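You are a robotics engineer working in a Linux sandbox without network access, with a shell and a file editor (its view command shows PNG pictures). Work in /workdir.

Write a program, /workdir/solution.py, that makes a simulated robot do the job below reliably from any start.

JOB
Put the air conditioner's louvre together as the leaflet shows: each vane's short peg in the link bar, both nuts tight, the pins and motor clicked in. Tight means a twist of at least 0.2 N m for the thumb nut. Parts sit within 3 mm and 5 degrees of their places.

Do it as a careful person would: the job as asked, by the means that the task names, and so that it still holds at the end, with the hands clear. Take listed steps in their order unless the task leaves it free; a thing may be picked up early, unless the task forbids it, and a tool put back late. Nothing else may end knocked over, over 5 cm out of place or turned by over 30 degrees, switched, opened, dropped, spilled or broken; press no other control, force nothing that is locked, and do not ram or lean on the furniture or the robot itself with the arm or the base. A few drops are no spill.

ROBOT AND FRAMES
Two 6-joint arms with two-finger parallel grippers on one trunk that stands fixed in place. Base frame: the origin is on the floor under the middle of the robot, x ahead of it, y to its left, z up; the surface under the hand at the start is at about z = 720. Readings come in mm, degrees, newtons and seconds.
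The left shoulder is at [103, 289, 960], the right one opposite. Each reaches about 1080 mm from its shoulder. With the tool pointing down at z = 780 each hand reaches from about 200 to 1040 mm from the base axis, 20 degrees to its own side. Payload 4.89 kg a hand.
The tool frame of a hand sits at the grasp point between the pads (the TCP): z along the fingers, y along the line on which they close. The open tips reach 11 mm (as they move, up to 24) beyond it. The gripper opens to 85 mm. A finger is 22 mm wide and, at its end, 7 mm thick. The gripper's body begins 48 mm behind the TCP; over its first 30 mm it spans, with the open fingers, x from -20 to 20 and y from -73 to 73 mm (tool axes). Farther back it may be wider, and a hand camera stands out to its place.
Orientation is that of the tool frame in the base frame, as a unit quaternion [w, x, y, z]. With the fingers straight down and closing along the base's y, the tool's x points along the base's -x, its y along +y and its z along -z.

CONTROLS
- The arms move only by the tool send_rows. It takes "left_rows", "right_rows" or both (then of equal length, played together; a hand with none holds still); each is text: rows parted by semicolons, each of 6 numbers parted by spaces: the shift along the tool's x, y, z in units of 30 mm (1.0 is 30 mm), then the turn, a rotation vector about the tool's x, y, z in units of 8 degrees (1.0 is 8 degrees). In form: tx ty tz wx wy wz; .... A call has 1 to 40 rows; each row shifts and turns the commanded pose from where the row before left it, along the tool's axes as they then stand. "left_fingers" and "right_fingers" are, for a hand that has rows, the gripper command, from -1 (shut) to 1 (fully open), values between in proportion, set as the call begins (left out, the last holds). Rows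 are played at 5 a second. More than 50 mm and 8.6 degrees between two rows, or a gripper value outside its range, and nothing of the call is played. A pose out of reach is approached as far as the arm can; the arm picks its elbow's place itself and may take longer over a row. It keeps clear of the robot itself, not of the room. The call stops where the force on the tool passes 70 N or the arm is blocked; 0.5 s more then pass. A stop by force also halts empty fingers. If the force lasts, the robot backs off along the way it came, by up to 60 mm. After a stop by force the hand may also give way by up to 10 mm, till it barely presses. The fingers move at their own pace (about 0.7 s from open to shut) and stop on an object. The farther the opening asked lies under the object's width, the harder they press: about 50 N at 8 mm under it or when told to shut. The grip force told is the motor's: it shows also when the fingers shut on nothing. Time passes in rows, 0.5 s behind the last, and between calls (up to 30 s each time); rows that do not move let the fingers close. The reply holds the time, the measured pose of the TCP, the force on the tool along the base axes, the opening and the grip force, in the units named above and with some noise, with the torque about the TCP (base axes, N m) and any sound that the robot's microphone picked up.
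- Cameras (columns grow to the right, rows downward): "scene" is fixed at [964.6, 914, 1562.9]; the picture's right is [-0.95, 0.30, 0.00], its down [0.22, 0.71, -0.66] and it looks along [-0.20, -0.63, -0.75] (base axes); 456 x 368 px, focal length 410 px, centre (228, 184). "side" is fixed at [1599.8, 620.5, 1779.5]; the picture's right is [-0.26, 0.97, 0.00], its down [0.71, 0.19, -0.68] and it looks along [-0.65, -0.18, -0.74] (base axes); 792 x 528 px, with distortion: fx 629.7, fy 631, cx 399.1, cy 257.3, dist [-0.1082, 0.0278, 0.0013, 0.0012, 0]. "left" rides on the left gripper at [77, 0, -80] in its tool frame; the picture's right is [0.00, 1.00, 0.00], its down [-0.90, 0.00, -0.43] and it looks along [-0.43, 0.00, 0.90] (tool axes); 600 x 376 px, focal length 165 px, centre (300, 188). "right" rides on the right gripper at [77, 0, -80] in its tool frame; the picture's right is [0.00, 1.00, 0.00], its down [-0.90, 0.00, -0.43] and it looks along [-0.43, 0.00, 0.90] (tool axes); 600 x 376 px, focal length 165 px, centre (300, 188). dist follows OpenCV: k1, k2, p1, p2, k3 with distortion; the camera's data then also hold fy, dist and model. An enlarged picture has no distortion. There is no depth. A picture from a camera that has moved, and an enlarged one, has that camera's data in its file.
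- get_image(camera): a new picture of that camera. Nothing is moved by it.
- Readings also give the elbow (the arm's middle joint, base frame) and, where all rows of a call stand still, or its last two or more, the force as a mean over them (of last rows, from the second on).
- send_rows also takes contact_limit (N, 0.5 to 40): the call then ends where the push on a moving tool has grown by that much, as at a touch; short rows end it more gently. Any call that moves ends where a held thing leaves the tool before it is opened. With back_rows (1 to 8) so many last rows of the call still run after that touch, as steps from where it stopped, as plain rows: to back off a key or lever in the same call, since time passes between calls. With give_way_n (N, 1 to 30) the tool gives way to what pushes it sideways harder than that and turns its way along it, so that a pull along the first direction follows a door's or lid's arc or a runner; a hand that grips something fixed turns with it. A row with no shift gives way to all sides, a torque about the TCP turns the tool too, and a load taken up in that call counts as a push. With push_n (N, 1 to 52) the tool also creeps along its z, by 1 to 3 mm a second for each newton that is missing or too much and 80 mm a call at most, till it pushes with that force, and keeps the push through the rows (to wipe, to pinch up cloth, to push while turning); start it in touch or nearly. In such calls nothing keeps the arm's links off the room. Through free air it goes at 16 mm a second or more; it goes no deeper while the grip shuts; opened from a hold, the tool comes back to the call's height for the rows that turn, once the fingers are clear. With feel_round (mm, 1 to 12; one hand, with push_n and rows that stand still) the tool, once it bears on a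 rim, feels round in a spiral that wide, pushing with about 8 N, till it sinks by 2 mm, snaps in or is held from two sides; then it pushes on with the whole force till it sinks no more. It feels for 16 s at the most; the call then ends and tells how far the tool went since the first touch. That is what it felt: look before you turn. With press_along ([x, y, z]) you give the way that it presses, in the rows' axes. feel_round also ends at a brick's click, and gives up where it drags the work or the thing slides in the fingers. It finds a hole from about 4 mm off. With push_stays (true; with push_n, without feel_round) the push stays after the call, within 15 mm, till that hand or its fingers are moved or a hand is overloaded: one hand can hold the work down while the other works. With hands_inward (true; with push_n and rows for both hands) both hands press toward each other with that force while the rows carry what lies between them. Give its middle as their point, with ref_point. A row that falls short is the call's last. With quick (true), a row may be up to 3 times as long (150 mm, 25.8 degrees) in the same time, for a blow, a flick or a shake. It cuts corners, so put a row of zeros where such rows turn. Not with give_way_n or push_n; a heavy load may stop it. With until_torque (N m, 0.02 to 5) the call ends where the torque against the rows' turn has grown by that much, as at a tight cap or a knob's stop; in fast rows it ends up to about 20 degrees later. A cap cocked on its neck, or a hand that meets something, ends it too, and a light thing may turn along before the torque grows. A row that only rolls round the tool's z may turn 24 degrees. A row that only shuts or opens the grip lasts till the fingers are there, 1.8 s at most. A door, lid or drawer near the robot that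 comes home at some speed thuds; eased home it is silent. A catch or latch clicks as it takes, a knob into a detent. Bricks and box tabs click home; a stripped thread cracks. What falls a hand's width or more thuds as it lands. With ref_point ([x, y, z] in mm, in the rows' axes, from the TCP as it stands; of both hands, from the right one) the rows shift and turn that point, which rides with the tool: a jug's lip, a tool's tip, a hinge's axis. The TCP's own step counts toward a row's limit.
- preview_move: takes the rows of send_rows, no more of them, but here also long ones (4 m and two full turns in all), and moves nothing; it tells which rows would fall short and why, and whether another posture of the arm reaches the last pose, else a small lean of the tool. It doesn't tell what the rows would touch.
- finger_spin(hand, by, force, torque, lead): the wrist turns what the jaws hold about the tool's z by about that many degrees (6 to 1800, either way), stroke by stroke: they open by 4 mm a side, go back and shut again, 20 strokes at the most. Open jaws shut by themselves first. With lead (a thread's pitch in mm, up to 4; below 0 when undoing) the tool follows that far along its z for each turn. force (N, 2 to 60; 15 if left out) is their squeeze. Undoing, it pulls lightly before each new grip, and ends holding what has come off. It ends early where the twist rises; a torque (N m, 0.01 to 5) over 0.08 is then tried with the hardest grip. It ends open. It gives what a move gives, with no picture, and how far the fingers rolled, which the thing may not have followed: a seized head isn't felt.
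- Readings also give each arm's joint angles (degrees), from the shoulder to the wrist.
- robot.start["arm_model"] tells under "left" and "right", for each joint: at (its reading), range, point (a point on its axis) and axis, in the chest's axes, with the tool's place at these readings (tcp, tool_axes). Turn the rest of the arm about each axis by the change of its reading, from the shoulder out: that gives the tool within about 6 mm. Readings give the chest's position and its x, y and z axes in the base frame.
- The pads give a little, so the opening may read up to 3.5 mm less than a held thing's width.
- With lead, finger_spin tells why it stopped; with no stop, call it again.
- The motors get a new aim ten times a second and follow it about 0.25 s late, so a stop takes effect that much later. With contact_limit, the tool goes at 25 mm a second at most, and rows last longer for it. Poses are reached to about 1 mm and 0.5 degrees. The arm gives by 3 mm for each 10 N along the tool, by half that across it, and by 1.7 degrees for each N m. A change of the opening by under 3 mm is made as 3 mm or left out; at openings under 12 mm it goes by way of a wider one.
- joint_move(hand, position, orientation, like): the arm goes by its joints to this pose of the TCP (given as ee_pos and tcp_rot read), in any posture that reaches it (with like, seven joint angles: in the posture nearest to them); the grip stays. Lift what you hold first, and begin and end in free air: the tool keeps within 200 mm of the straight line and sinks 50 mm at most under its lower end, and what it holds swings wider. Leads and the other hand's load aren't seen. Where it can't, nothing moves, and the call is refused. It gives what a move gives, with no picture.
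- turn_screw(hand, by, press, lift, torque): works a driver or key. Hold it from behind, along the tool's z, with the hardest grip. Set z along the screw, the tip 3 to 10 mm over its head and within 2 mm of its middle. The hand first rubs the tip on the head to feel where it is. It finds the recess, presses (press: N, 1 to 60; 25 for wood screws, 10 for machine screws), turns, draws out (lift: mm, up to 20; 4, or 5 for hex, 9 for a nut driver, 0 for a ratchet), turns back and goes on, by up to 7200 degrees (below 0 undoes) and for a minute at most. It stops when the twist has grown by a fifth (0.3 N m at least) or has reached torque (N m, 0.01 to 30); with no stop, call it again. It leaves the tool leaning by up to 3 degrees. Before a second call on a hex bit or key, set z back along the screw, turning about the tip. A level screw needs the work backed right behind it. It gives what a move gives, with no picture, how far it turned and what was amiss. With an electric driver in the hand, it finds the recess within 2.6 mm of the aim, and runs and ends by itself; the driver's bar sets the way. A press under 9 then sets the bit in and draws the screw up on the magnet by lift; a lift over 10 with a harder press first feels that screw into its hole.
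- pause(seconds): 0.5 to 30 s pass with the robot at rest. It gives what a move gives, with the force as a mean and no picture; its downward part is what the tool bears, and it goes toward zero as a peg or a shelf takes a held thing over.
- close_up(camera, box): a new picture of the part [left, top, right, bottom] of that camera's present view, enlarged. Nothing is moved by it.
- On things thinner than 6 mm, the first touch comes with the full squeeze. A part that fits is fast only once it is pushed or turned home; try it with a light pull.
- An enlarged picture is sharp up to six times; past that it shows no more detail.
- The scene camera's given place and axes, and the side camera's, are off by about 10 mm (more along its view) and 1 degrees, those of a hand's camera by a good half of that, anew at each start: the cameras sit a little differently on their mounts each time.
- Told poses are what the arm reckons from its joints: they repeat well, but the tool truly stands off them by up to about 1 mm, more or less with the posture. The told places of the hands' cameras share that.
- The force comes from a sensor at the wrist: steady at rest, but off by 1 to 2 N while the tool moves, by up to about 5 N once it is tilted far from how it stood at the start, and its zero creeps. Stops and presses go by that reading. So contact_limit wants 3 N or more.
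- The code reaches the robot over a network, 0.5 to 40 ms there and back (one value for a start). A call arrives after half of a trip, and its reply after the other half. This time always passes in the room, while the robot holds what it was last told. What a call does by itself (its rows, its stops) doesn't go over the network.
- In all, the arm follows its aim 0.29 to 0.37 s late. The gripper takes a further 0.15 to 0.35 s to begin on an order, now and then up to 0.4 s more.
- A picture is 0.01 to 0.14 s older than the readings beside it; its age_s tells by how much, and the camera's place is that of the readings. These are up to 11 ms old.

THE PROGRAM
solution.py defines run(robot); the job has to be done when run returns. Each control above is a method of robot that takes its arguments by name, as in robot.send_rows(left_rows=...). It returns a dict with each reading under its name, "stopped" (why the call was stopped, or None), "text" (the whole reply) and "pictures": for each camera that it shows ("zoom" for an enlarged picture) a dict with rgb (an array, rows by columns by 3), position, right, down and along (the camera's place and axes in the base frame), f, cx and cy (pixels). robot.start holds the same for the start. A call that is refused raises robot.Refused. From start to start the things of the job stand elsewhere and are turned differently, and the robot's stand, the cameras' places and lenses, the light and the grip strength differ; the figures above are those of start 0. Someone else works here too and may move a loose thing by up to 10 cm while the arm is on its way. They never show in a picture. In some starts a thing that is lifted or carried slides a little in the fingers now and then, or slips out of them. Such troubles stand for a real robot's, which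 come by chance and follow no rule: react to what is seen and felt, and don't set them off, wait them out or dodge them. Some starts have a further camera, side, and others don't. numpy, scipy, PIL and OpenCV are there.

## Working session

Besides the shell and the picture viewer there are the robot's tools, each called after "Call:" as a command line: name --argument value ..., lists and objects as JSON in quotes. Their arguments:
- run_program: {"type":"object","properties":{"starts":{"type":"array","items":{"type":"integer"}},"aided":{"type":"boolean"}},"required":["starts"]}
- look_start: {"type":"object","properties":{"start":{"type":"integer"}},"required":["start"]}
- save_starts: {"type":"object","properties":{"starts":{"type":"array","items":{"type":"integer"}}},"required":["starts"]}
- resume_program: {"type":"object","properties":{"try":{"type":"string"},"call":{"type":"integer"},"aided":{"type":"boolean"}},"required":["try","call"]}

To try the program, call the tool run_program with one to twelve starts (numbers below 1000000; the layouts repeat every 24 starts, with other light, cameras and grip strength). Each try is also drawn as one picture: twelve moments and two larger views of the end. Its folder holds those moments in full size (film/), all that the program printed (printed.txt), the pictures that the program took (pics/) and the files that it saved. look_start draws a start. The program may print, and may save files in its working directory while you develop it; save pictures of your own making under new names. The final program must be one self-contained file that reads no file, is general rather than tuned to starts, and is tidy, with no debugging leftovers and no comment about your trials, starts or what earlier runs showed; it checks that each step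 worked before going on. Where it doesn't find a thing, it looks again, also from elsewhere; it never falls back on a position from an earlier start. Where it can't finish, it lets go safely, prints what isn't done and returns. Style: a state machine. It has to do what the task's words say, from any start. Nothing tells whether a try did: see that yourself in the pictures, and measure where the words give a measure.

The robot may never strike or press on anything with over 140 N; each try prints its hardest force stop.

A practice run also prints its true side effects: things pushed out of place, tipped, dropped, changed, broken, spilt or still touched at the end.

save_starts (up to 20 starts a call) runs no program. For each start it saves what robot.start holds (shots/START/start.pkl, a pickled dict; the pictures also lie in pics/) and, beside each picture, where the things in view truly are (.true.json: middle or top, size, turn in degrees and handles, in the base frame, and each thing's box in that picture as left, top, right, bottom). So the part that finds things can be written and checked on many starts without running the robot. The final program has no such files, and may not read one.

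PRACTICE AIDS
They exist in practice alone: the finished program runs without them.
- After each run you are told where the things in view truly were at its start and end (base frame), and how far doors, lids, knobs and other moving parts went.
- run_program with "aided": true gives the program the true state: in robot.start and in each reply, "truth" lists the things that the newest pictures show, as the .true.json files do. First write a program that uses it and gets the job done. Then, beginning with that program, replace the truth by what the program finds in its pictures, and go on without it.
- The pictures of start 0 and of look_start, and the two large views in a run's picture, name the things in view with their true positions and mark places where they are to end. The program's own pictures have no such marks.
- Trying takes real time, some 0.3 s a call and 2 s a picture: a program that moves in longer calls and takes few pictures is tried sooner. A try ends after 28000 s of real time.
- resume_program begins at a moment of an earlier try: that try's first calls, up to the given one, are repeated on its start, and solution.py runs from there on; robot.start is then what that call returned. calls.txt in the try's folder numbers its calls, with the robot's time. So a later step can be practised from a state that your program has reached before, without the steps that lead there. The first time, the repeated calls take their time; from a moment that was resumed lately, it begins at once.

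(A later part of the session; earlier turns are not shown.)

```bash
cd /workdir && cat src/00_header* src/10_geometry* src/25_models*
```

```text
"""Puts the air conditioner's louvre together as its leaflet shows.

Every part is found and measured by fitting its edge model to pictures of the hand cameras.
A part that lies on its side is passed from hand to hand until the fitting hand holds it upright.
Lengths are in mm, angles in degrees and forces in N unless a name says otherwise.
"""

import functools
import itertools

import cv2
import numpy as np
from scipy.spatial.transform import Rotation

TABLE = 720.0                           # height of the table top
FAINT_EDGE, CLEAR_EDGE = 0.008, 0.04    # relative change of brightness over a pixel
DIRECTIONS = 12                         # edge directions told apart in a coarse search
ROW_SHIFT, ROW_TURN = 45.0, 8.0         # the longest row that is sent
TOUCH = 4.0                             # the push that counts as a touch


class Setback(Exception):
    """A step did not work as planned, so the robot has to look again."""


# ---------------------------------------------------------------- geometry

EX, EY, EZ = np.eye(3)


def unit(v):
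    v = np.asarray(v, float)
    return v / np.maximum(np.linalg.norm(v, axis=-1, keepdims=True), 1e-12)


def turn(axis, degrees):
    return Rotation.from_rotvec(unit(axis) * np.radians(degrees)).as_matrix()


def heading(degrees):
    return np.array([np.cos(np.radians(degrees)), np.sin(np.radians(degrees)), 0.0])


def bearing(v):
    return float(np.degrees(np.arctan2(v[1], v[0])))


def angle_between(a, b):
    return float(np.degrees(np.arccos(np.clip(unit(a) @ unit(b), -1, 1))))


def axes_from(z, y):
    """The rotation whose z axis is z and whose y axis is as near to y as can be."""
    z = unit(z)
    x = np.cross(y, z)
    if np.linalg.norm(x) < 1e-6:
        x = np.cross(np.roll(z, 1) + EX, z)
    x = unit(x)
    return np.column_stack([x, np.cross(z, x), z])


def evenly(rows, most):
    return rows[np.linspace(0, len(rows) - 1, min(len(rows), most)).astype(int)]


def grid(*steps):
    return np.array(list(itertools.product(*steps)), float)


class Pose:
    """A rigid transform: position p in mm and rotation matrix R."""

    def __init__(self, p=(0, 0, 0), R=None):
        self.p = np.array(p, float)
        self.R = np.eye(3) if R is None else np.array(R, float)

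    x = property(lambda self: self.R[:, 0])
    y = property(lambda self: self.R[:, 1])
    z = property(lambda self: self.R[:, 2])

    def __matmul__(self, other):
        return Pose(self(other.p), self.R @ other.R)

    def __call__(self, points):
        return np.asarray(points, float) @ self.R.T + self.p

    def local(self, points):
        return (np.asarray(points, float) - self.p) @ self.R

    def inverse(self):
        return Pose(-self.p @ self.R, self.R.T)

    def shifted(self, by):
        return Pose(self.p + by, self.R)

    def nudged(self, twist):
        """Shifted and turned along its own axes (mm, radians)."""
        return self @ Pose(twist[:3], Rotation.from_rotvec(twist[3:]).as_matrix())

    def twist_to(self, other):
        step = self.inverse() @ other
        return np.r_[step.p, Rotation.from_matrix(step.R).as_rotvec()]

    def gap_to(self, other):
        """Distance in mm and angle in degrees."""
        twist = self.twist_to(other)
        return np.linalg.norm(twist[:3]), np.degrees(np.linalg.norm(twist[3:]))

    def toward(self, other, share):
        return self.nudged(self.twist_to(other) * share)


def pointing_down(position, camera_bearing):
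    """A tool pose with the fingers straight down and the camera toward that bearing."""
    return Pose(position, axes_from(-EZ, heading(camera_bearing - 90)))


# ---------------------------------------------------------------- the parts

HOLES = 34.0 * np.arange(-3, 4)     # along the frame, from left to right as seen from its front
STUDS = (-137.0, 137.0)
BASE_HEIGHT, POST_HEIGHT, STUD_TOP, RAIL_THICKNESS = 24.0, 124.0, 146.0, 10.0
CHANNEL, CHANNEL_DEPTH, POST_WIDTH = 18.0, 8.0, 34.8
BLADE = (-14.6, 24.1)               # the vane's edges, from its axis toward the short peg
SHANK = 18.8
TRAY_LENGTH, TRAY_WIDTH = 330.0, 249.0


def frame_shape():
    """Origin in the middle hole of the base; y points to the channel at the back."""
    frame = Shape(grain=12)
    base = np.array([[-150, -42, -BASE_HEIGHT], [150, 42, 0]])
    frame.block(*base, 10, bottom=False, solid=False)
    for end, axis, wall in ((1, 0, -116), (0, 0, 116), (1, 1, CHANNEL - 7), (0, 1, CHANNEL + 7), (1, 2, -CHANNEL_DEPTH)):
        piece = base.copy()
        piece[end, axis] = wall
        frame.solid(*piece)
    for x in HOLES:
        frame.ring([x, 0, 0], 3.65, 1, 12, hole=True)
    for side in (-1, 1):
        y, x = CHANNEL + 7 * side, STUDS[1] * side
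        frame.line([-116, y, 0], [116, y, 0], EZ, EZ, 8, -side * EY)
        frame.line([116 * side, CHANNEL - 7, 0], [116 * side, CHANNEL + 7, 0], EZ, EZ, 2.5, -side * EX)
        frame.block([x - 8.8, -POST_WIDTH / 2, 0], [x + 8.8, POST_WIDTH / 2, POST_HEIGHT - 0.5], 8, bottom=False)
        frame.lathe([(POST_HEIGHT, 2.95), (STUD_TOP - 1, 2.95)], 2, (x, 0))
        frame.ring([x, 0, STUD_TOP], 2.0, 1, 8)
    return frame


def link_shape():
    """Origin in the middle hole of the top face."""
    link = Shape()
    link.block([-113, -6, -6], [113, 6, 0], 4)
    for x in HOLES:
        link.ring([x, 0, 0], 3.3, 1, 12, hole=True)
    for x in (-17, 17):
        link.block([x - 3.8, -5.8, 0], [x + 3.8, 5.8, 17.5], 3, bottom=False)
    return link


def rail_shape():
    """Origin under the middle hole."""
    rail = Shape(grain=10)
    rail.block([-148, -17, 0], [148, 17, RAIL_THICKNESS], 6)
    for x in (*HOLES, *STUDS):
        rail.ring([x, 0, RAIL_THICKNESS], 3.7 if x in STUDS else 3.16, 1, 16, hole=True)
    return rail


def vane_shape():
    """Origin under the lower hub; y points to the short peg."""
    vane = Shape(grain=10)
    vane.lathe([(-16, 2.0), (-13.7, 3.4), (0, 3.4)], 1.5)
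    vane.lathe([(0, 7.45), (4.1, 7.45)], 1.5)
    vane.lathe([(4.1, 7.45), (11.7, 3.2)], 2.5)
    vane.lathe([(103.2, 3.6), (109.3, 7.45)], 2.5)
    vane.lathe([(109.3, 7.45), (122, 7.45)], 1.5)
    vane.lathe([(-7, 1.1), (-4.9, 2.45), (1.8, 2.45)], 1.2, (0, CHANNEL))
    vane.ring([0, 0, -16], 2.0, -1, 6)
    vane.ring([0, 0, 0], 7.45, -1, 16)
    vane.ring([0, 0, 122], 7.45, 1, 20)
    vane.solid([-0.3, BLADE[0], 1.8], [0.3, BLADE[1], 111])
    vane.solid([-1.8, BLADE[0] + 7, 4], [1.8, BLADE[1] - 7, 109])
    for y in BLADE:
        vane.line([0, y, 1.8], [0, y, 111], EX, -EX, 5)
        vane.line([0, y, 111], [0, 8 * np.sign(y), 111], EX, -EX, 1.5)
    vane.line([0, BLADE[0], 1.8], [0, -8, 1.8], EX, -EX, 1.5)
    vane.line([0, 8, 1.8], [0, 15, 1.8], EX, -EX, 1.5)
    return vane


def pin_shape(radius, height, rounding, disc=0):
    """A pin, or the motor with the dark disc on its back. Origin under the head."""
    pin = Shape(grain=3)
    pin.lathe([(-SHANK, 1.15), (2.4 - SHANK, 2.88), (0, 2.88)], 1.2)
    pin.lathe([(0, radius), (height - rounding, radius)], 1.2, solid=False)
    pin.rod(0, height, radius)
    pin.ring([0, 0, -SHANK], 1.15, -1, 6)
    pin.ring([0, 0, 2.4 - SHANK], 2.88, -1, 14, rounding=0.05)
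    pin.ring([0, 0, 0], radius, -1, 32)
    pin.ring([0, 0, height], radius, 1, 32, rounding=rounding)
    if disc:
        pin.ring([0, 0, height], disc, 1, 16, hole=True)
    return pin


def nut_shape():
    """Origin under the boss."""
    nut = Shape(grain=3)
    nut.lathe([(0, 7.9), (8, 7.9)], 1.2)
    nut.lathe([(8, 13.7), (20, 13.7)], 1.2)
    for z, radius, up in ((0, 7.9, -1), (8, 13.4, -1), (20, 13.4, 1)):
        nut.ring([0, 0, z], radius, up, 32)
    nut.ring([0, 0, 0], 3.3, -1, 10, hole=True)
    nut.ring([0, 0, 20], 3.1, 1, 10, hole=True)
    return nut


def tray_shape(sockets, radius, height, rests=()):
    """Origin on the table under the middle."""
    tray, half = Shape(grain=20), np.array([TRAY_LENGTH, TRAY_WIDTH, 0]) / 2
    tray.solid(-half, half + 4 * EZ)
    for side, (across, along) in itertools.product((-1, 1), ((EX, EY), (EY, EX))):
        middle, run = half * across * side, half * along
        ends = np.array([middle - run, middle + run - 3 * side * across + 10 * EZ])
        tray.solid(ends.min(0), ends.max(0))
        for inset in (0, 3):
            top = middle + 10 * EZ - inset * side * across
            tray.line(top - run + 20 * along, top + run - 20 * along, EZ, EZ, 20)
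    for x, y in sockets:
        tray.lathe([(4, radius), (height, radius)], 10, (x, y))
        tray.ring([x, y, height], radius, 1, 8)
        tray.ring([x, y, height], radius * 0.46, 1, 8, hole=True)
    for x in rests:
        tray.block([x - 2, 2, 4], [x + 2, 116, 16], 30, bottom=False)
    return tray


def rod_shape(low, high, radius):
    rod = Shape()
    rod.rod(low, high, radius)
    return rod


class Way:
    """A way for a thing to lie: its rotation, and the turn about the vertical after which it looks alike.

    The paint, a range of warmth (red against blue) and one of brightness, covers the patch or else all of it."""

    def __init__(self, rotation, period, paint, patch=None):
        self.rotation, self.period, self.paint, self.patch = rotation, period, paint, patch


class Kind:
    """What things of one kind have in common.

    The wobble lists the rolls, pitches and yaws by which a thing may be off one of its ways to lie."""

    def __init__(self, name, shape, ways, wobble, count=1, loose=True):
        self.name, self.shape, self.ways, self.count, self.loose = name, shape, ways, count, loose
        self.wobble = grid(*wobble)


class Thing:
    """A thing on the table, and how well the pictures bore its pose out."""

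    def __init__(self, kind, pose, support=1.0):
        self.kind, self.pose, self.support = kind, pose, support

    middle = property(lambda self: self.pose(self.kind.shape.bounds[0]))
    body = property(lambda self: (self.kind.shape, self.pose))


def tilted(tilts, paint, patch=None):
    return [Way(turn(EY, tilt), 360 if tilt % 180 else 1, paint, patch) for tilt in tilts]


BLUE, ORANGE, GOLD = ((-1, -0.17), (0, 255)), ((0.42, 1), (0, 255)), ((0.36, 1), (0, 255))
WHITE, GREY = ((-0.15, 0.15), (125, 255)), ((-0.15, 0.16), (0, 255))
SLATE, BLACK = ((-0.16, 0.13), (0, 105)), ((-0.16, 0.13), (0, 66))

YAWING = ([0], [0], np.arange(-2, 2.1, 0.8))
ROCKING, PITCHING = ([0], (-4, 0, 4), (-1, 1)), ([0], (-15, 0, 15), [0])

PARTS_TRAY = Kind("parts tray", tray_shape([*grid((-24, 31, 86), (-33.5, -86.3)), (-74, -58.4)], 7.45, 24, (-74.5, 74.5)),
                  [Way(np.eye(3), 360, GREY)], YAWING, loose=False)
VANE_TRAY = Kind("vane tray", tray_shape([*grid([56.3], (-82, -27.3, 27.3, 82)), *grid([-43.3], (-54.7, 0, 54.7))], 8.7, 21),
                 [Way(np.eye(3), 360, GREY)], YAWING, loose=False)
LINK = Kind("link bar", link_shape(), [Way(np.eye(3), 180, ORANGE), Way(turn(EX, 90), 360, ORANGE)], ROCKING)
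VANE = Kind("vane", vane_shape(), tilted((90, -90), SLATE), ((-15, 0, 15), (-8, 0, 8), [0]), 7)
RAIL = Kind("top rail", rail_shape(), [Way(np.eye(3), 180, WHITE)], ROCKING)
NUT = Kind("thumb nut", nut_shape(), tilted((0, 45, 90, 135, 180), BLACK), PITCHING, 2)
PIN = Kind("pin", pin_shape(6.9, 11.9, 2.4), tilted((0, 60, 90, 120, 180), BLUE), PITCHING, 6)
MOTOR = Kind("motor", pin_shape(13.95, 19.2, 2.0, 5.0), tilted((0,), BLACK, rod_shape(17, 19, 5))
             + tilted((60, 90, 120, 180), GOLD, rod_shape(-SHANK, 0, 3)), PITCHING)
PARTS, ROUND = (LINK, VANE, RAIL, NUT, PIN, MOTOR), (NUT, PIN, MOTOR)

RAIL_TOP = POST_HEIGHT + RAIL_THICKNESS
LEAFLET = [(LINK, Pose([0, CHANNEL, -2])),          # the parts in their order, and their places in the frame
           *((VANE, Pose([x, 0, 0])) for x in HOLES),
           (RAIL, Pose([0, 0, POST_HEIGHT])),
           *((NUT, Pose([x, 0, RAIL_TOP])) for x in STUDS),
           *((PIN, Pose([x, 0, RAIL_TOP])) for x in HOLES if x),
           (MOTOR, Pose([0, 0, RAIL_TOP]))]


@functools.lru_cache(None)
def frame_after(steps):
    """The frame with the parts of so many steps in it. The link and the vanes have play, so their edges are left out."""
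    shape = frame_shape()
    for kind, place in LEAFLET[:steps]:
        shape.include(kind.shape, place.p, outlined=kind not in (LINK, VANE))
    return Kind("frame", shape, [Way(np.eye(3), 360, WHITE, frame_shape())], YAWING, loose=False)
```

```bash
cd /workdir && cat src/20_shape* src/30_view*
```

```text
# ---------------------------------------------------------------- shapes

def spread(a, b, step):
    """Shares from 0 to 1 that sample the way from a to b about every step."""
    count = max(1, int(round(np.linalg.norm(np.subtract(b, a)) / step)))
    return (np.arange(count) + 0.5) / count


class Shape:
    """A rigid thing as edges that a camera can see and as solids that hide and obstruct.

    An edge sample has a place, a direction, the normals of its two faces, a shade (the direction toward its darker
    side where that is known, else zero) and the radius by which it is rounded off."""

    def __init__(self, grain=6.0):
        self.grain = grain                  # the least spacing of the balls that fill it
        self.edges = np.zeros((0, 6, 3))
        self.rounds = np.zeros((0, 6))      # centre x, y, z, radius, slope, side
        self.boxes = np.zeros((0, 2, 3))    # middle, half size
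        self.rods = np.zeros((0, 5))        # middle x, y, z, radius, half length

    def add_edges(self, *columns):
        columns = np.broadcast_arrays(*(np.asarray(c, float) for c in columns))
        self.edges = np.concatenate([self.edges, np.stack(columns, 1)])

    def line(self, a, b, face, other_face, step, shade=(0, 0, 0)):
        a, b = np.array(a, float), np.array(b, float)
        places = a + np.outer(spread(a, b, step), b - a)
        self.add_edges(places, unit(b - a), face, other_face, shade, 0)

    def ring(self, centre, radius, up, count=24, hole=False, rounding=0.0):
        """The rim of a flat face that looks along up * z, or of a hole in that face."""
        angles = (np.arange(count) + 0.5) * 2 * np.pi / count
        out = np.column_stack([np.cos(angles), np.sin(angles), 0 * angles])
        self.add_edges(np.add(centre, radius * out), np.cross(EZ, out), up * EZ,
                       up * EZ if hole else out, -out * hole, rounding)

    def solid(self, low, high):
        low, high = np.array(low, float), np.array(high, float)
        self.boxes = np.concatenate([self.boxes, [[(low + high) / 2, (high - low) / 2]]])

    def rod(self, low, high, radius, at=(0, 0)):
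        self.rods = np.vstack([self.rods, [*at, (low + high) / 2, radius, (high - low) / 2]])

    def block(self, low, high, step, bottom=True, solid=True):
        if solid:
            self.solid(low, high)
        ends = np.array([low, high], float)
        for along in range(3):
            i, j = (along + 1) % 3, (along + 2) % 3
            for side_i, side_j in itertools.product((0, 1), repeat=2):
                a, b = ends.copy()
                a[i] = b[i] = ends[side_i, i]
                a[j] = b[j] = ends[side_j, j]
                if bottom or b[2] > ends[0, 2]:
                    self.line(a, b, np.eye(3)[i] * (2 * side_i - 1), np.eye(3)[j] * (2 * side_j - 1), step)

    def lathe(self, profile, step, at=(0, 0), solid=True):
        """A turned surface round the z axis through at; the profile is pairs of z and radius."""
        for (z0, r0), (z1, r1) in zip(profile, profile[1:]):
            for share, side in itertools.product(spread([z0, r0], [z1, r1], step), (-1, 1)):
                row = [*at, z0 + share * (z1 - z0), r0 + share * (r1 - r0), (r1 - r0) / (z1 - z0), side]
                self.rounds = np.vstack([self.rounds, row])
            if solid:
                self.rod(z0, z1, min(r0, r1), at)

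    def include(self, other, at, outlined=True):
        """Takes in another shape, shifted by at: its solids, and its edges too if it is outlined."""
        def shifted(rows):
            rows = rows.copy()
            rows.reshape(len(rows), np.prod(rows.shape[1:]))[:, :3] += at
            return rows

        for name in ("boxes", "rods", "edges", "rounds")[:4 if outlined else 2]:
            setattr(self, name, np.concatenate([getattr(self, name), shifted(getattr(other, name))]))

    def outline(self, eye):
        """For all samples the place, how far rounding moves it, the direction, the shade and whether it faces the eye.

        A rounded edge shows only where it is a silhouette."""
        places, directions, face, other_face, shades, roundings = self.edges.transpose(1, 0, 2)
        sight, corner = unit(eye - places), face + other_face
        cosines = np.array([(sight * face).sum(1), (sight * other_face).sum(1)])
        facing = (cosines.max(0) > 0.08) & ((cosines.min(0) < 0) | (roundings[:, 0] == 0))
        normals = unit(np.cross(directions, sight))
        insets = roundings * (normals * np.sign((normals * corner).sum(1, keepdims=True)) - corner)
        centres, (radii, slopes, sides) = self.rounds[:, :3], self.rounds[:, 3:].T
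        to_eye = eye - centres
        cosine = (radii + slopes * to_eye[:, 2]) / np.maximum(np.hypot(to_eye[:, 0], to_eye[:, 1]), 1e-6)
        angles = np.arctan2(to_eye[:, 1], to_eye[:, 0]) + sides * np.arccos(np.clip(cosine, -1, 1))
        out = np.column_stack([np.cos(angles), np.sin(angles), 0 * angles])
        return (np.vstack([places, centres + radii[:, None] * out]),
                np.vstack([insets, 0 * out]),
                np.vstack([directions, unit(EZ + slopes[:, None] * out)]),
                np.vstack([shades, 0 * out]),
                np.r_[facing, np.abs(cosine) < 0.95])

    def visible_outline(self, eye):
        """The samples that the eye sees: places, the directions across them, and their shades (-1, 0, 1)."""
        places, insets, directions, shades, seen = self.outline(eye)
        across = np.cross(directions, unit(places - eye))
        seen &= np.linalg.norm(across, axis=1) > 0.15
        seen[seen] = ~self.hides(eye, places[seen], -0.25)
        across = unit(across[seen])
        return (places + insets)[seen], across, np.sign((across * shades[seen]).sum(1))

    def hides(self, eye, points, swell):
        """Which points lie behind the solids, when these are grown by swell mm."""
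        rays = points - eye
        housing = 35 / np.linalg.norm(rays, axis=1, keepdims=True)      # the camera's own housing hides nothing
        rays = np.where(np.abs(rays) < 1e-9, 1e-9, rays)[:, None]
        middle, half = self.boxes[:, 0] - eye, np.maximum(self.boxes[:, 1] + swell, 0)
        a, b = (middle - half) / rays, (middle + half) / rays
        enter, leave = np.minimum(a, b).max(2), np.maximum(a, b).min(2)
        hidden = (np.maximum(enter, housing) < np.minimum(leave, 1)).any(1)
        middle, radii, half = self.rods[:, :3] - eye, self.rods[:, 3] + swell, self.rods[:, 4] + swell
        a, b = (middle[:, 2] - half) / rays[..., 2], (middle[:, 2] + half) / rays[..., 2]
        flat = (rays[..., :2] ** 2).sum(2)
        nearest = (rays[..., :2] * middle[:, :2]).sum(2) / flat
        chord = np.sqrt(np.maximum(nearest ** 2 - ((middle[:, :2] ** 2).sum(1) - radii ** 2) / flat, 0))
        enter = np.maximum(np.minimum(a, b), nearest - chord)
        leave = np.minimum(np.maximum(a, b), nearest + chord)
        return hidden | (np.maximum(enter, housing) < np.minimum(leave, 1)).any(1)

    def distance(self, points):
        """Signed distance from each point to the nearest solid."""
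        points = points[:, None]
        in_box = np.abs(points - self.boxes[:, 0]) - self.boxes[:, 1]
        to_rod = points - self.rods[:, :3]
        in_rod = np.stack([np.hypot(to_rod[..., 0], to_rod[..., 1]), np.abs(to_rod[..., 2])], 2) - self.rods[:, 3:]
        each = [np.linalg.norm(np.maximum(d, 0), axis=2) + np.minimum(d.max(2), 0) for d in (in_box, in_rod)]
        return np.hstack(each).min(1)

    def balls(self):
        """Balls that fill the solids: rows of centre and radius."""
        solids = [(*box, np.inf) for box in self.boxes] + [(rod[:3], rod[[3, 3, 4]], rod[3]) for rod in self.rods]
        balls = []
        for middle, half, rim in solids:
            radius = half.min()
            counts = np.ceil((half - radius) / max(0.8 * radius, self.grain) - 0.05).astype(int)
            offsets = grid(*(np.linspace(-h, h, n + 1) if n else [0] for h, n in zip(half - radius, counts)))
            offsets[:, :2] *= np.minimum(1, (rim - radius) / (np.hypot(*offsets[:, :2].T) + 1e-9))[:, None]
            balls += [[*(middle + offset), radius] for offset in offsets]
        return np.array(balls)

    def bounds(self):
        """Centre and radius of a ball round the whole shape."""
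        centres, radii = self.balls[:, :3], self.balls[:, 3]
        centre = (centres.min(0) + centres.max(0)) / 2
        return centre, (np.linalg.norm(centres - centre, axis=1) + 1.8 * radii).max()


def placed(balls, pose):
    return np.column_stack([pose(balls[:, :3]), balls[:, 3]])


def gap_between(balls, others):
    distances = np.linalg.norm(balls[:, None, :3] - others[:, :3], axis=2)
    return (distances - balls[:, 3:] - others[:, 3]).min()


def gaps_to_shapes(balls, shapes, enough=50.0):
    """For each ball its least gap to the pairs of shape and pose, counted up to enough."""
    gaps = np.full(len(balls), float(enough))
    for shape, pose in shapes:
        centre, radius = shape.bounds
        near = np.linalg.norm(balls[:, :3] - pose(centre), axis=1) - balls[:, 3] - radius < gaps
        if near.any():
            gaps[near] = np.minimum(gaps[near], shape.distance(pose.local(balls[near, :3])) - balls[near, 3])
    return gaps


def gap_to_shapes(balls, shapes, enough=50.0):
    return gaps_to_shapes(balls, shapes, enough).min()


def height_over_table(balls):
    return (balls[:, 2] - balls[:, 3]).min() - TABLE


# ---------------------------------------------------------------- pictures and edge fitting

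class View:
    """A picture with its pinhole camera; the camera's axes are right, down and along."""

    def __init__(self, picture, camera, tool=None, screens=()):
        self.rgb = picture["rgb"]
        self.camera, self.tool = camera, tool
        self.f = picture["f"]
        self.centre = np.array([picture["cx"], picture["cy"]]) - 0.5
        self.screens = list(screens)        # (shape, pose) of what may stand in the way
        self.smooth = cv2.GaussianBlur(np.float32(self.rgb), (0, 0), 0.7)
        self.valid = np.pad(np.ones(np.subtract(self.rgb.shape[:2], 8), bool), 4)
        self.maps = {}

    def project(self, points):
        seen = self.camera.local(points)
        return self.centre + self.f * seen[..., :2] / np.maximum(seen[..., 2:], 1e-3)

    def rays(self, pixels):
        flat = (np.asarray(pixels, float) - self.centre) / self.f
        return np.concatenate([flat, np.ones_like(flat[..., :1])], -1) @ self.camera.R.T

    def on_level(self, pixels, z):
        rays = self.rays(pixels)
        return self.camera.p + rays * (z - self.camera.p[2]) / np.minimum(rays[..., 2:], -1e-3)

    def shows(self, points, owner=(None, None)):
        """Which points are in the picture and not screened; the body that owns them does not count as a screen."""
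        pixels = self.project(points)
        seen = np.all((pixels > 3) & (pixels < np.subtract(self.rgb.shape[1::-1], 4)), axis=1)
        rays = unit(points - self.camera.p)
        for shape, pose in self.screens:
            centre, radius = shape.bounds
            centre = pose(centre) - self.camera.p
            behind = seen & (centre @ centre - np.maximum(rays @ centre, 0) ** 2 < radius ** 2)
            if behind.any() and not (shape is owner[0] and np.linalg.norm(pose.p - owner[1].p) < 15):
                seen[behind] = ~shape.hides(pose.local(self.camera.p), pose.local(points[behind]), 0.6)
        return seen

    def outline(self, shape, pose):
        """The shape's visible outline as far as this picture shows it, in the base frame."""
        places, across, shades = shape.visible_outline(pose.local(self.camera.p))
        seen = self.shows(pose(places), (shape, pose))
        return pose(places[seen]), across[seen] @ pose.R.T, shades[seen]

    def contrast_across(self, places, across, shades, reach):
        """Edge strength on a line across each sample, a pixel a step, and the mm that a step stands for."""
        pixels = self.project(places)
        normals = unit((across @ self.camera.R)[:, :2])
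        per_pixel = 1 / ((self.project(places + across * 0.01) - pixels) * normals).sum(1) * 0.01
        half = int(np.clip(np.ceil(reach / np.median(per_pixel)), 2, 60))
        line = pixels[:, None] + np.arange(-half - 2, half + 3)[:, None] * normals[:, None]
        along = normals[:, None, ::-1] * [1, -1]
        colours = sum(cv2.remap(self.smooth, (line + side * along).astype(np.float32), None, cv2.INTER_LINEAR,
                                borderMode=cv2.BORDER_REPLICATE) for side in (-1.2, 0, 1.2)) / 3
        slopes = (colours[:, 2:] - colours[:, :-2]) / 2
        strength = np.sqrt((slopes ** 2).mean(2)) / (colours.mean((1, 2))[:, None] + 25)
        strength[shades[:, None] * slopes.sum(2) > 0] = 0
        return strength, per_pixel

    def match(self, shape, pose, reach):
        """For each visible sample the edge that it most likely belongs to, within reach mm.

        Rows hold the place, the direction across, the offset along it in mm, the mm a pixel
        and how clear the edge is (0 to 1)."""
        places, across, shades = self.outline(shape, pose)
        if len(places) == 0:
            return np.zeros((0, 9))
        strength, per_pixel = self.contrast_across(places, across, shades, reach)
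        before, peak, after = strength[:, :-2], strength[:, 1:-1], strength[:, 2:]
        half = peak.shape[1] // 2
        steps = np.arange(-half, half + 1)
        appeal = np.sqrt(peak) * ((peak >= before) & (peak > after)) * np.exp(-(steps / half) ** 2)
        rows, best = np.arange(len(places)), appeal.argmax(1)
        before, peak, after = before[rows, best], peak[rows, best], after[rows, best]
        fraction = np.clip((after - before) / np.maximum(4 * peak - 2 * (before + after), 1e-9), -0.5, 0.5)
        clear = np.clip((peak - FAINT_EDGE) / (CLEAR_EDGE - FAINT_EDGE), 0, 1) * (appeal[rows, best] > 0)
        return np.column_stack([places, across, (steps[best] + fraction) * per_pixel, per_pixel, clear])

    def edge_maps(self, tolerance):
        """For each of the directions, how clear an edge across it is within tolerance pixels (0 to 255)."""
        if tolerance in self.maps:
            return self.maps[tolerance]
        du, dv = (cv2.Sobel(self.smooth, cv2.CV_32F, *order, scale=1 / 8) for order in ((1, 0), (0, 1)))
        light = (cv2.blur(self.smooth.mean(2), (7, 7)) + 25) ** 2
        uu, uv, vv = ((a * b).mean(2) / light for a, b in ((du, du), (du, dv), (dv, dv)))
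        disc = cv2.getStructuringElement(cv2.MORPH_ELLIPSE, (2 * tolerance + 1,) * 2)
        maps = []
        for angle in np.arange(DIRECTIONS) * 2 * np.pi / DIRECTIONS:
            excess = (uu - vv) * np.float32(np.cos(angle)) + 2 * uv * np.float32(np.sin(angle)) - 0.6 * (uu + vv)
            clear = np.clip((np.sqrt(np.maximum(excess / 0.4, 0)) - FAINT_EDGE) / CLEAR_EDGE, 0, 1) * self.valid
            maps.append(cv2.blur(cv2.dilate(np.uint8(255 * clear), disc), (tolerance + 1 | 1,) * 2))
        return self.maps.setdefault(tolerance, np.array(maps))

    def layers(self, across):
        """Which of the edge maps belongs to each of these directions."""
        normals = across @ self.camera.R
        return np.round(np.arctan2(normals[:, 1], normals[:, 0]) / np.pi * DIRECTIONS).astype(int) % DIRECTIONS

    def sample(self, maps, layers, places, shifts):
        """The mean of the maps at the places, for each shift of them."""
        seen = (self.camera.local(places) + (shifts @ self.camera.R)[:, None]).astype(np.float32)
        u, v = (np.clip(self.centre[i] + 0.5 + self.f * seen[..., i] / seen[..., 2], 0, maps.shape[2 - i] - 1)
                .astype(np.int32) for i in (0, 1))
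        return maps[layers, v, u].mean(1) / 255

    def agreement(self, shape, pose, shifts, tolerance):
        """How well the shape's edges lie on the picture's (0 to 1), for each shift of the pose."""
        places, across, _ = self.outline(shape, pose)
        if len(places) < 12:
            return np.zeros(len(shifts))
        return self.sample(self.edge_maps(tolerance), self.layers(evenly(across, 90)), evenly(places, 90), shifts)


def twist_slopes(matches, pose):
    """How far each matched sample moves across its edge for a twist of the pose."""
    places, across = pose.local(matches[:, :3]), matches[:, 3:6] @ pose.R
    return np.hstack([across, np.cross(places, across)])


def robust_step(slopes, matches, reach, pull, stiffness):
    """Least squares that disregards stray matches and is drawn toward pull; gives step and information."""
    offsets, per_pixel, clear = matches[:, 6:].T
    step = np.zeros(slopes.shape[1])
    for tolerance in (1.0, 0.6, 0.4, 0.3):
        scale = np.maximum(reach * tolerance, per_pixel * 0.8)
        weights = clear / (1 + ((offsets - slopes @ step) / scale) ** 2) ** 2 / (per_pixel ** 2 + 0.04)
        information = slopes.T @ (slopes * weights[:, None]) + stiffness
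        step = np.linalg.solve(information, slopes.T @ (weights * offsets) + stiffness @ pull)
    return step, information


def support(matches, tolerance=0.35):
    """The share of the samples that have an edge right where they are."""
    if len(matches) < 12:
        return 0.0
    offsets, per_pixel, clear = matches[:, 6:].T
    return float(np.mean(np.sqrt(clear) * (np.abs(offsets) < tolerance + 0.8 * per_pixel)))


def fit(shape, start, views, reaches, slack, anchor=None):
    """The pose near start at which the shape's edges lie on those of the views, and its support.

    The slack tells how far start may be off: mm along and degrees about its own axes, or those of the anchor."""
    link = (anchor or start).inverse() @ start
    transfer = np.block([[link.R, np.cross(link.p, link.R.T).T], [np.zeros((3, 3)), link.R]])
    stiffness = transfer.T @ np.diag(1 / np.r_[slack[:3], np.radians(slack[3:])] ** 2) @ transfer
    pose = start
    for reach in reaches:
        matches = np.vstack([view.match(shape, pose, reach) for view in views])
        step, _ = robust_step(twist_slopes(matches, pose), matches, reach, pose.twist_to(start), stiffness)
        pose = pose.nudged(step)
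    return pose, support(np.vstack([view.match(shape, pose, 0.5) for view in views]))
```

```bash
cd /workdir && cat src/35_search* src/40_arm*
```

```text
# ---------------------------------------------------------------- finding things on the table

PLAN_LEVEL = TABLE + 16
LOOSE, STANDING = (8, 8, 8, 15, 15, 15), (10, 10, 0.02, 0.05, 0.05, 5)       # how far a pose may be off
DOUBTFUL, SURE = 0.45, 0.7      # shares of a thing's outline that the pictures bear out


def plan_view(views, middle, size, pixel, level=PLAN_LEVEL):
    """The views drawn as one picture from straight above, true to scale at that level; pixel is in mm."""
    height, (columns, rows) = 1e4, (np.array(size) / pixel).astype(int)
    camera = Pose([*middle[:2], level + height], np.diag([1.0, -1.0, -1.0]))
    plan = dict(rgb=np.zeros((rows, columns, 3), np.uint8), f=height / pixel, cx=columns / 2, cy=rows / 2)
    places = View(plan, camera).on_level(np.mgrid[:rows, :columns][::-1].transpose(1, 2, 0), level)
    nearest, source = np.full((rows, columns), np.inf), np.zeros((rows, columns), np.uint8)
    for number, view in enumerate(views, 1):
        coarse = places[::4, ::4]
        shown = view.shows(coarse.reshape(-1, 3)).reshape(coarse.shape[:2]).astype(np.uint8)
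        shown = cv2.resize(cv2.erode(shown, np.ones((3, 3))), (columns, rows), interpolation=cv2.INTER_NEAREST)
        distance = np.where(shown, np.linalg.norm(places - view.camera.p, axis=2), np.inf)
        shrink = pixel * view.f / (view.camera.p[2] - level)
        rgb = cv2.GaussianBlur(view.rgb, (0, 0), max(0.35 * shrink, 0.1))
        better = distance < nearest
        plan["rgb"][better] = cv2.remap(rgb, view.project(places).astype(np.float32), None, cv2.INTER_CUBIC)[better]
        nearest[better], source[better] = distance[better], number
    plan = View(plan, camera)
    plan.valid &= (source > 0) & (cv2.morphologyEx(source, cv2.MORPH_GRADIENT, np.ones((7, 7))) == 0)
    return plan


def paint_map(colours, paint):
    """How well each of the colours fits that paint (0 to 1)."""
    red, green, blue = np.moveaxis(colours, -1, 0)
    measures = ((red - blue) / (red + blue + 20), 0.05), ((red + green + blue) / 3, 25)
    return np.prod([np.clip(np.minimum(measure - low, high - measure) / soft + 0.7, 0, 1)
                    for (measure, soft), (low, high) in zip(measures, paint)], axis=0)


@functools.lru_cache(None)
def template(kind, way):
    """A thing that lies that way, as seen from above and from the middle of its paint.

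    Gives its pose, its edge samples, the directions across them, places on the paint and places just beside it."""
    patch = way.patch or kind.shape
    centre, radius = patch.bounds
    pose = Pose(-way.rotation @ centre, way.rotation)
    eye, steps = pose.local(1e4 * EZ), np.linspace(-radius - 5, radius + 5, 90)
    places = grid(steps, steps, [0])
    on, near, beside = (patch.hides(eye, pose.local(places - 2 * radius * EZ), swell) for swell in (-0.8, 2, 5))
    samples, across, _ = kind.shape.visible_outline(eye)
    pose = pose.shifted(-np.median(pose(samples)[:, 2]) * EZ)
    return (pose, evenly(pose(samples), 90), evenly(across @ pose.R.T, 90),
            evenly(places[on], 23), evenly(places[beside & ~near], 23))


def likely_poses(kind, plan, most):
    """The poses at which the plan looks most like a thing of that kind."""
    centre, radius = kind.shape.bounds
    pixel = (plan.camera.p[2] - PLAN_LEVEL) / plan.f
    tolerance = int(np.ceil((0.8 + radius / 70) / pixel))
    margin = int((radius + 25) / pixel)
    edges = [np.int16(layer) - cv2.blur(layer, (int(20 / pixel),) * 2) for layer in plan.edge_maps(tolerance)]
    paints = list({way.paint for way in kind.ways})
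    maps = np.pad(edges + [np.int16(255 * paint_map(plan.smooth, paint) * plan.valid) for paint in paints],
                  ((0, 0), (margin,) * 2, (margin,) * 2))
    strides = np.array([1, maps.shape[2], maps[0].size])

    def mean_at(seeds, places, layers):
        offsets = np.round(places[:, :2] * [1, -1] / pixel) @ strides[:2] + layers * strides[2]
        return maps.take(offsets.astype(int)[:, None] + seeds).sum(0, dtype=np.int16) / (255 * len(places))

    found = []
    for way in kind.ways:
        paint = DIRECTIONS + paints.index(way.paint)
        seeds = np.argwhere(cv2.blur(maps[paint], (3, 3))[::tolerance, ::tolerance] > 100) @ strides[1::-1] * tolerance
        for yaw in np.arange(0, way.period, np.degrees(1.5 * tolerance * pixel / radius)):
            turned = Pose(R=turn(EZ, yaw))
            pose, *places = template(kind, way)
            samples, across, on, beside = map(turned, places)
            layers = plan.layers(across)
            hopeful = seeds[mean_at(seeds, on[::3], paint) > 0.45]
            hopeful = hopeful[mean_at(hopeful, samples[::7], layers[::7]) > 0.05]
            scores = (mean_at(hopeful, samples, layers) * mean_at(hopeful, on, paint)
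                      * (1 - 0.6 * mean_at(hopeful, beside, paint)))
            found += [(scores[i], hopeful[i], turned, pose) for i in np.argsort(-scores)[:4 * most] if scores[i] > 0.03]
    poses = []
    for score, seed, turned, pose in sorted(found, key=lambda entry: -entry[0])[:100 * most]:
        pose = turned.shifted(plan.on_level(np.array(divmod(seed, strides[1])[::-1]) - margin, PLAN_LEVEL)) @ pose
        near = [other for other in poses if np.linalg.norm((pose(centre) - other(centre))[:2]) < 8 + 0.2 * radius]
        if len(near) < 4 and all(np.trace(pose.R.T @ other.R) < 2.7 for other in near):
            poses.append(pose)
            if len(poses) == most:
                break
    return poses


def settle(kind, rough, views):
    """The thing that the views show at about that pose in the plan; its height and tilt are still unknown."""
    shape = kind.shape
    middle, radius = rough(shape.bounds[0]), shape.bounds[1]
    views = [view for view in views if view.shows(rough(evenly(shape.balls[:, :3], 20))).any()]
    if not views:
        return Thing(kind, rough, 0.0)
    sight = min(([*middle[:2], PLAN_LEVEL] - view.camera.p for view in views), key=np.linalg.norm)
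    rises = np.arange(0, 27 if kind.loose else 1, 2.0) - height_over_table(placed(shape.balls, rough))
    aside = np.arange(-1, 2) * (0.5 + radius / 80) if kind.loose else np.arange(-9, 10, 1.5)
    shifts = (np.outer(rises, sight / sight[2])[:, None] + grid(aside, aside, [0])).reshape(-1, 3)
    axes = axes_from(EZ, np.cross(EZ, rough.z if abs(rough.z[2]) < 0.9 else rough.x))
    options = []
    for tip in Rotation.from_rotvec(kind.wobble @ axes.T, degrees=True).as_matrix():
        pose = Pose(middle + tip @ (rough.p - middle), tip @ rough.R)
        scores = sum(view.agreement(shape, pose, shifts, 2) for view in views)
        options.append((scores.max(), pose.shifted(shifts[scores.argmax()])))
    return refit(kind, max(options, key=lambda option: option[0])[1], views)


def painted(kind, pose, views):
    """How well the views show the thing's paint where it should be (0 to 1)."""
    way = max(kind.ways, key=lambda way: way.rotation[2] @ pose.R[2])
    places = pose(evenly((way.patch or kind.shape).balls[:, :3], 40))
    pixels = [np.round(view.project(places[view.shows(places, (kind.shape, pose))])).astype(int) for view in views]
    colours = np.vstack([view.smooth[spots[:, 1], spots[:, 0]] for view, spots in zip(views, pixels)])
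    return float(np.mean(paint_map(colours, way.paint))) if len(colours) else 0.0


def refit(kind, rough, views):
    """The thing that the views show within a few mm of that pose."""
    reaches = np.array([1.5, 1.2, 1, 0.8, 0.6, 0.5, 0.4]) * (1 + min(kind.shape.bounds[1], 100) / 70)
    pose, edges = fit(kind.shape, rough, views, reaches, LOOSE if kind.loose else STANDING)
    sunk = height_over_table(placed(kind.shape.balls, pose)) < -6
    return Thing(kind, pose, 0.0 if sunk else edges * min(1.0, 0.3 + painted(kind, pose, views)))


def shoved(thing, views):
    """The thing where the views show it, if it has been shoved by up to 120 mm and 40 degrees."""
    shifts, options = grid(range(-120, 121, 4), range(-120, 121, 4), [0]), []
    for yaw in range(-40, 41, 2):
        pose = Pose(thing.pose.p, turn(EZ, yaw) @ thing.pose.R)
        scores = sum(view.agreement(thing.kind.shape, pose, shifts, 3) for view in views)
        options.append((scores.max(), pose.shifted(shifts[scores.argmax()])))
    starts = [thing.pose] + [pose for _, pose in sorted(options, key=lambda option: -option[0])[:4]]
    return max((refit(thing.kind, start, views) for start in starts), key=lambda option: option.support)


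def overlap(thing, other, eye):
    """The share of the thing that lies in the other one, or in line with it as seen from the eye."""
    shape, pose = other.body
    places = thing.pose(evenly(thing.kind.shape.balls[:, :3], 40))
    return shape.hides(pose.local(eye), pose.local(places + 50 * unit(places - eye)), 2.0).mean()


def distinct(guesses, views):
    """The guesses that are borne out and are not another reading of a surer one; the surest first."""
    def evidence(thing):
        balls = placed(thing.kind.shape.balls, thing.pose)
        footprint = (np.linalg.norm(balls[:, :2] - thing.middle[:2], axis=1) + balls[:, 3]).max()
        return thing.support * footprint ** 0.3

    things = []
    for thing in sorted(guesses, key=evidence, reverse=True):
        eyes = [thing.middle + 1e4 * EZ]
        if thing.support < SURE:
            eyes += sorted((view.camera.p for view in views), key=lambda eye: np.linalg.norm(eye - thing.middle))[:2]
        rivals = [other for other in things if 0.4 < other.kind.shape.bounds[1] / thing.kind.shape.bounds[1] < 2.5]
        if thing.support > DOUBTFUL and all(overlap(thing, other, eye) < 0.6 for other in rivals for eye in eyes):
            things.append(thing)
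    return things


def guesses(kinds, plan, views):
    """What the pictures may show; kinds maps each kind to the number of poses that are tried for it."""
    return [settle(kind, pose, views) for kind, most in kinds.items() for pose in likely_poses(kind, plan, most)]


# ---------------------------------------------------------------- hands and arms

OPEN = 85.0
PAD_WIDTH, PAD_LENGTH, PAD_THICKNESS, PAD_SKIN = 21.8, 37.3, 6.75, 1.65
CAMERA_MOUNT = Pose([76.7, 0, -79.7], Rotation.from_rotvec([-19.95, -19.95, 88.38], degrees=True).as_matrix())
CAMERA_SIZE, CAMERA_FOCUS, SHARPEST_ZOOM = np.array([600, 376]), 165.2, 6.0

UPPER_ARM, FOREARM, WRIST_OFFSET, WRIST_LINK, TOOL_LENGTH = 425.0, 392.0, 134.0, 100.0, 242.0
RIGHT_BASE = np.array([60.0, -420.0, 960.0])
JOINT_RANGES = np.array([[-100, 115], [-60, 110], [10, 160], [-60, 265], [12, 165], [-172, 172]], float)


def fingertip(width):
    """How far the tips reach beyond the TCP at this opening; the fingers swing on 57 mm links."""
    return np.sqrt(57.15 ** 2 - (width / 2 - 5.7) ** 2) - 32.35


@functools.lru_cache(None)
def hand_shape(width):
    """The gripper at an opening: its solids, and the edges of the pads that its own camera sees."""
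    hand, tip, side = Shape(grain=2.5), fingertip(width), PAD_WIDTH / 2
    root = tip - PAD_LENGTH
    for sign in (-1, 1):
        inner, skin, outer = sign * (width / 2 + np.array([0, PAD_SKIN, PAD_THICKNESS]))
        for x, near, far, back, front in ((side, 0, PAD_THICKNESS, root, tip), (7, 3, 13.5, root, tip - 5.5),
                                          (14, 0.5, 34, root - 21, root - 1)):
            ys = sorted(sign * (width / 2 + np.array([near, far])))
            hand.solid([-x, ys[0], back], [x, ys[1], front])
        ys = sorted(sign * np.array([width / 4 + 3, max(62, width / 2 + 32)]))
        hand.solid([-20, ys[0], -85], [20, ys[1], root - 19])
        hand.line([side, skin, root + 1], [side, skin, tip - 5], EX, EX, 2, -sign * EY)
        hand.line([side, outer, root + 1], [side, outer, tip - 5], EX, EX, 2)
        hand.line([-side, inner, root + 1], [-side, inner, tip - 5], -sign * EY, -sign * EY, 2, sign * EY)
        hand.line([5 - side, inner, tip], [side - 5, inner, tip], EZ, -sign * EY, 1, sign * EY)
        hand.line([side, skin + sign / 2, root], [side, outer - sign / 2, root], EX, EX, 0.7, -EZ)
    hand.solid([-18, -30, -90], [18, 30, -48])
    hand.solid([-42, -42, -175], [42, 42, -88])
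    hand.solid([-64, -18, -122], [-32, 18, -63])
    hand.solid([40, -10, -126], [80, 10, -100])
    hand.solid([84, -18, -116], [104, 18, -72])
    hand.solid([64, -18, -116], [90, 18, -90])
    return hand


@functools.lru_cache(None)
def hand_balls(width, margin=0.0):
    """Balls that fill the gripper, and points round its pads when these are that much wider and longer."""
    side, tip = PAD_WIDTH / 2 + margin, fingertip(width) + margin
    ys = np.outer([-1, 1], [width / 2, width / 2 + PAD_THICKNESS]).ravel()
    points = np.vstack([grid([-side, side], ys, np.arange(tip, tip - PAD_LENGTH, -2.5), [0]),
                        grid(np.linspace(-side, side, 10), ys, [tip], [0])])
    return np.vstack([hand_shape(width).balls, points])


def viewpoint(target, camera_bearing, distance, lean=0.0, above_axis=12.0):
    """The tool pose whose camera sees the target from that distance, well above the fingers.

    The line of sight is lean degrees off the vertical, pointing toward the camera's bearing."""
    across = heading(camera_bearing - 90)
    sight = turn(across, lean) @ -EZ
    along = turn(across, -above_axis) @ sight
    camera = Pose(target - distance * sight, axes_from(along, np.cross(along, across)))
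    return camera @ CAMERA_MOUNT.inverse()


class Arm:
    """One arm with its gripper and camera. The left arm is the mirror image of the right one."""

    def __init__(self, robot, name, readings):
        self.robot, self.name, self.readings = robot, name, readings
        self.mirror = np.array([1.0, -1.0 if name == "left" else 1.0, 1.0])
        self.base = RIGHT_BASE * self.mirror
        self.mount, self.is_calibrated = CAMERA_MOUNT, False
        self.aim = self.pose                    # the commanded pose, from which the next rows start
        self.asked = OPEN                       # the commanded opening
        self.load, self.grasp = None, None      # the held part's kind, and how it is held
        self.has_heard_snap = False

    # readings

    def read(self, key):
        return np.array(self.readings[f"{self.name}_{key}"], float)

    @property
    def pose(self):
        return Pose(self.read("ee_pos"), Rotation.from_quat(np.roll(self.read("tcp_rot"), -1)).as_matrix())

    @property
    def joints(self):
        return np.delete(self.read("joint angles"), 2)

    @property
    def width(self):
        return float(self.read("grip_width"))

    @property
    def is_holding(self):
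        return self.width > self.asked + 1.5

    @property
    def hand(self):
        return hand_shape(round(self.width * 2) / 2)

    @property
    def load_pose(self):
        return self.pose @ self.grasp.pose.inverse()

    # kinematics

    def solve(self, pose):
        """The joint angles that give this tool pose with the elbow up, or None."""
        x, z = pose.x * self.mirror, pose.z * self.mirror
        wrist = pose.p * self.mirror - RIGHT_BASE - TOOL_LENGTH * z
        radius = np.hypot(*wrist[:2])
        if radius < 2 * WRIST_OFFSET:
            return None
        swing = np.arctan2(wrist[1], wrist[0]) - np.arcsin(WRIST_OFFSET / radius)
        cos, sin = np.cos(swing), np.sin(swing)
        ahead, aside = z[0] * cos + z[1] * sin, z[1] * cos - z[0] * sin
        pitch = np.arctan2(-ahead, -z[2])
        out = wrist[0] * cos + wrist[1] * sin - WRIST_LINK * np.cos(pitch)
        up = wrist[2] + WRIST_LINK * np.sin(pitch)
        bend = (out ** 2 + up ** 2 - UPPER_ARM ** 2 - FOREARM ** 2) / (2 * UPPER_ARM * FOREARM)
        if abs(bend) > 1:
            return None
        elbow = np.arccos(bend)
        shoulder = np.arctan2(out, up) - np.arctan2(FOREARM * np.sin(elbow), UPPER_ARM + FOREARM * bend)
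        inward = np.array([-cos * np.cos(pitch), -sin * np.cos(pitch), np.sin(pitch)])
        roll = np.arctan2(z @ np.cross(inward, x), x @ inward)
        joints = np.degrees([swing, shoulder, elbow, shoulder + elbow - pitch, np.arccos(np.clip(aside, -1, 1)), roll])
        return joints if np.all((joints > JOINT_RANGES[:, 0]) & (joints < JOINT_RANGES[:, 1])) else None

    def reaches(self, pose, back):
        """Whether the tool gets to that pose, and to where it is when shifted by back."""
        joints = [self.solve(pose), self.solve(pose.shifted(back))]
        return all(angles is not None for angles in joints) and np.abs(joints[0] - joints[1]).max() < 60

    def posture(self, joints):
        """The tool's pose at these joint angles, and balls along the links."""
        swing, shoulder, elbow, wrist_bend, wrist_turn, roll = joints
        ahead, aside = heading(swing), heading(swing + 90)
        upper, fore, link = (ahead * np.sin(a) + EZ * np.cos(a) for a in
                             np.radians([shoulder, shoulder + elbow, shoulder + elbow - wrist_bend + 90]))
        at_elbow = RIGHT_BASE + UPPER_ARM * upper
        at_forearm = at_elbow + FOREARM * fore
        at_bend = at_forearm + WRIST_OFFSET * aside
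        wrist = at_bend + WRIST_LINK * link
        z = turn(link, -wrist_turn) @ aside
        x = turn(z, roll) @ -link
        links = ((at_elbow, at_elbow + 140 * aside, 65), (at_elbow, at_forearm, 50),
                 (at_forearm - 20 * aside, at_bend, 46), (at_bend - 15 * link, wrist, 46),
                 (wrist - 15 * z, wrist + 90 * z, 44))
        balls = [[*(a + (b - a) * share) * self.mirror, radius] for a, b, radius in links
                 for share in np.linspace(0, 1, int(np.linalg.norm(b - a) / radius) + 2)]
        x, z = x * self.mirror, z * self.mirror
        return Pose(wrist * self.mirror + TOOL_LENGTH * z, np.column_stack([x, np.cross(z, x), z])), np.array(balls)

    def balls(self, joints, width=None, loaded=True):
        """Balls that fill the links, the hand and its load."""
        pose, links = self.posture(joints)
        groups = [links, placed((self.hand if width is None else hand_shape(width)).balls, pose)]
        if loaded and self.load:
            groups.append(placed(self.load.shape.balls, pose @ self.grasp.pose.inverse()))
        return np.vstack(groups)

    # calls

    def call(self, control, **arguments):
        reply = getattr(self.robot, control)(**arguments)
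        if "clock" in reply:
            self.readings.update(reply)
            self.has_heard_snap |= "snap" in reply["text"]
        return reply

    def send(self, twists, width=None, **options):
        """Plays twists (mm, radians) as rows; gives why the robot stopped early, or None."""
        rows = [" ".join(f"{v:.5f}" for v in twist / np.repeat([30, np.radians(8)], 3)) for twist in twists]
        if width is not None:
            self.asked = float(np.clip(width, 0, OPEN))
            options[f"{self.name}_fingers"] = 2 * self.asked / OPEN - 1
        for first in range(0, len(rows), 40):
            stopped = self.call("send_rows", **{f"{self.name}_rows": ";".join(rows[first:first + 40])},
                                **options)["stopped"]
            if stopped:
                return stopped
        return None

    def follow(self, poses, rest=0, **options):
        """Plays the poses as rows. The arm stands a little off its aim at random, so the aim is averaged."""
        poses = [self.aim, *poses]
        stopped = self.send([a.twist_to(b) for a, b in zip(poses, poses[1:])] + [np.zeros(6)] * rest, **options)
        lost = stopped or max(poses[-1].gap_to(self.pose)) > 1.8
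        self.aim = self.pose if lost else poses[-1].toward(self.pose, 0.25)
        return stopped

    def straight(self, goal, step=ROW_SHIFT, **options):
        distance, angle = self.aim.gap_to(goal)
        count = int(max(distance / step, angle / ROW_TURN)) + 1
        return self.follow([self.aim.toward(goal, (i + 1) / count) for i in range(count)], **options)

    def shift(self, by, step=ROW_SHIFT, **options):
        return self.straight(self.aim.shifted(by), step, **options)

    def arrive(self, goal, step=25.0):
        """Goes straight to the goal through free air, and makes sure that it is there."""
        for _ in range(3):
            stopped = self.straight(goal, step, rest=1)
            if stopped:
                raise Setback(f"the {self.name} hand was held up: {stopped}")
            if self.pose.gap_to(goal)[0] < 1.2:
                return
        if self.pose.gap_to(goal)[0] > 2:
            raise Setback(f"the {self.name} hand falls short")

    def feel_toward(self, goal, step=3.0, limit=TOUCH):
        """Goes gently toward the goal till the hand touches something; gives the distance that is left."""
        return self.pose.gap_to(goal)[0] if self.straight(goal, step, contact_limit=limit) else 0.0

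    def press(self, force, twists, **options):
        """Plays the twists while the tool pushes along its z with that force."""
        self.send(twists, push_n=force, **options)
        self.aim = self.pose

    def unwind(self):
        """Rolls the wrist back to the middle of its range."""
        self.aim = self.pose
        angles = np.linspace(0, -self.joints[5] * self.mirror[1], 24)[1:]
        self.follow([self.aim @ Pose(R=turn(EZ, angle)) for angle in angles], rest=1)

    def grip(self, width):
        self.send([np.zeros(6)] * 4, width=width)

    # pictures

    def take_picture(self, box, screens=()):
        picture = self.call("close_up", camera=self.name, box=[float(v) for v in box])["pictures"]["zoom"]
        told = axes_from(picture["along"], picture["down"])
        tool = Pose(self.pose.p, told @ CAMERA_MOUNT.R.T)
        return View(picture, tool @ self.mount, tool, [(self.hand, tool), *screens])

    def look_at(self, points, screens=()):
        """A picture that is enlarged as far as it still shows all these points."""
        seen = (self.pose @ self.mount).local(points)
        pixels = np.clip(CAMERA_SIZE / 2 + CAMERA_FOCUS * seen[:, :2] / np.maximum(seen[:, 2:], 1), 0, CAMERA_SIZE)
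        half = CAMERA_SIZE / 2 * max((np.ptp(pixels, axis=0) / CAMERA_SIZE).max(), 1 / SHARPEST_ZOOM)
        middle = np.clip((pixels.min(0) + pixels.max(0)) / 2, half, CAMERA_SIZE - half)
        return self.take_picture(np.clip([middle - half, middle + half], 0, CAMERA_SIZE).ravel(), screens)

    def calibrate(self):
        """Finds how the camera truly sits on the hand from pictures of the open fingers."""
        views = [self.take_picture(box) for box in ([170, 190, 270, 310], [330, 190, 430, 310])]
        for view in views:
            view.camera, view.screens = Pose(), []
        hand, nominal = hand_shape(OPEN + 0.2), CAMERA_MOUNT.inverse()
        shifts = grid(np.arange(-15, 15.1, 0.75), np.arange(-15, 15.1, 0.75), np.arange(-24, 24.1, 1.5))
        scores = sum(view.agreement(hand, nominal, shifts, 2) for view in views)
        tool, quality = fit(hand, nominal.shifted(shifts[scores.argmax()]), views,
                            (1, 1, 0.7, 0.7, 0.5, 0.4, 0.3, 0.3, 0.3), (30, 30, 30, 4, 4, 4))
        self.mount, self.is_calibrated = tool.inverse(), quality > SURE
```

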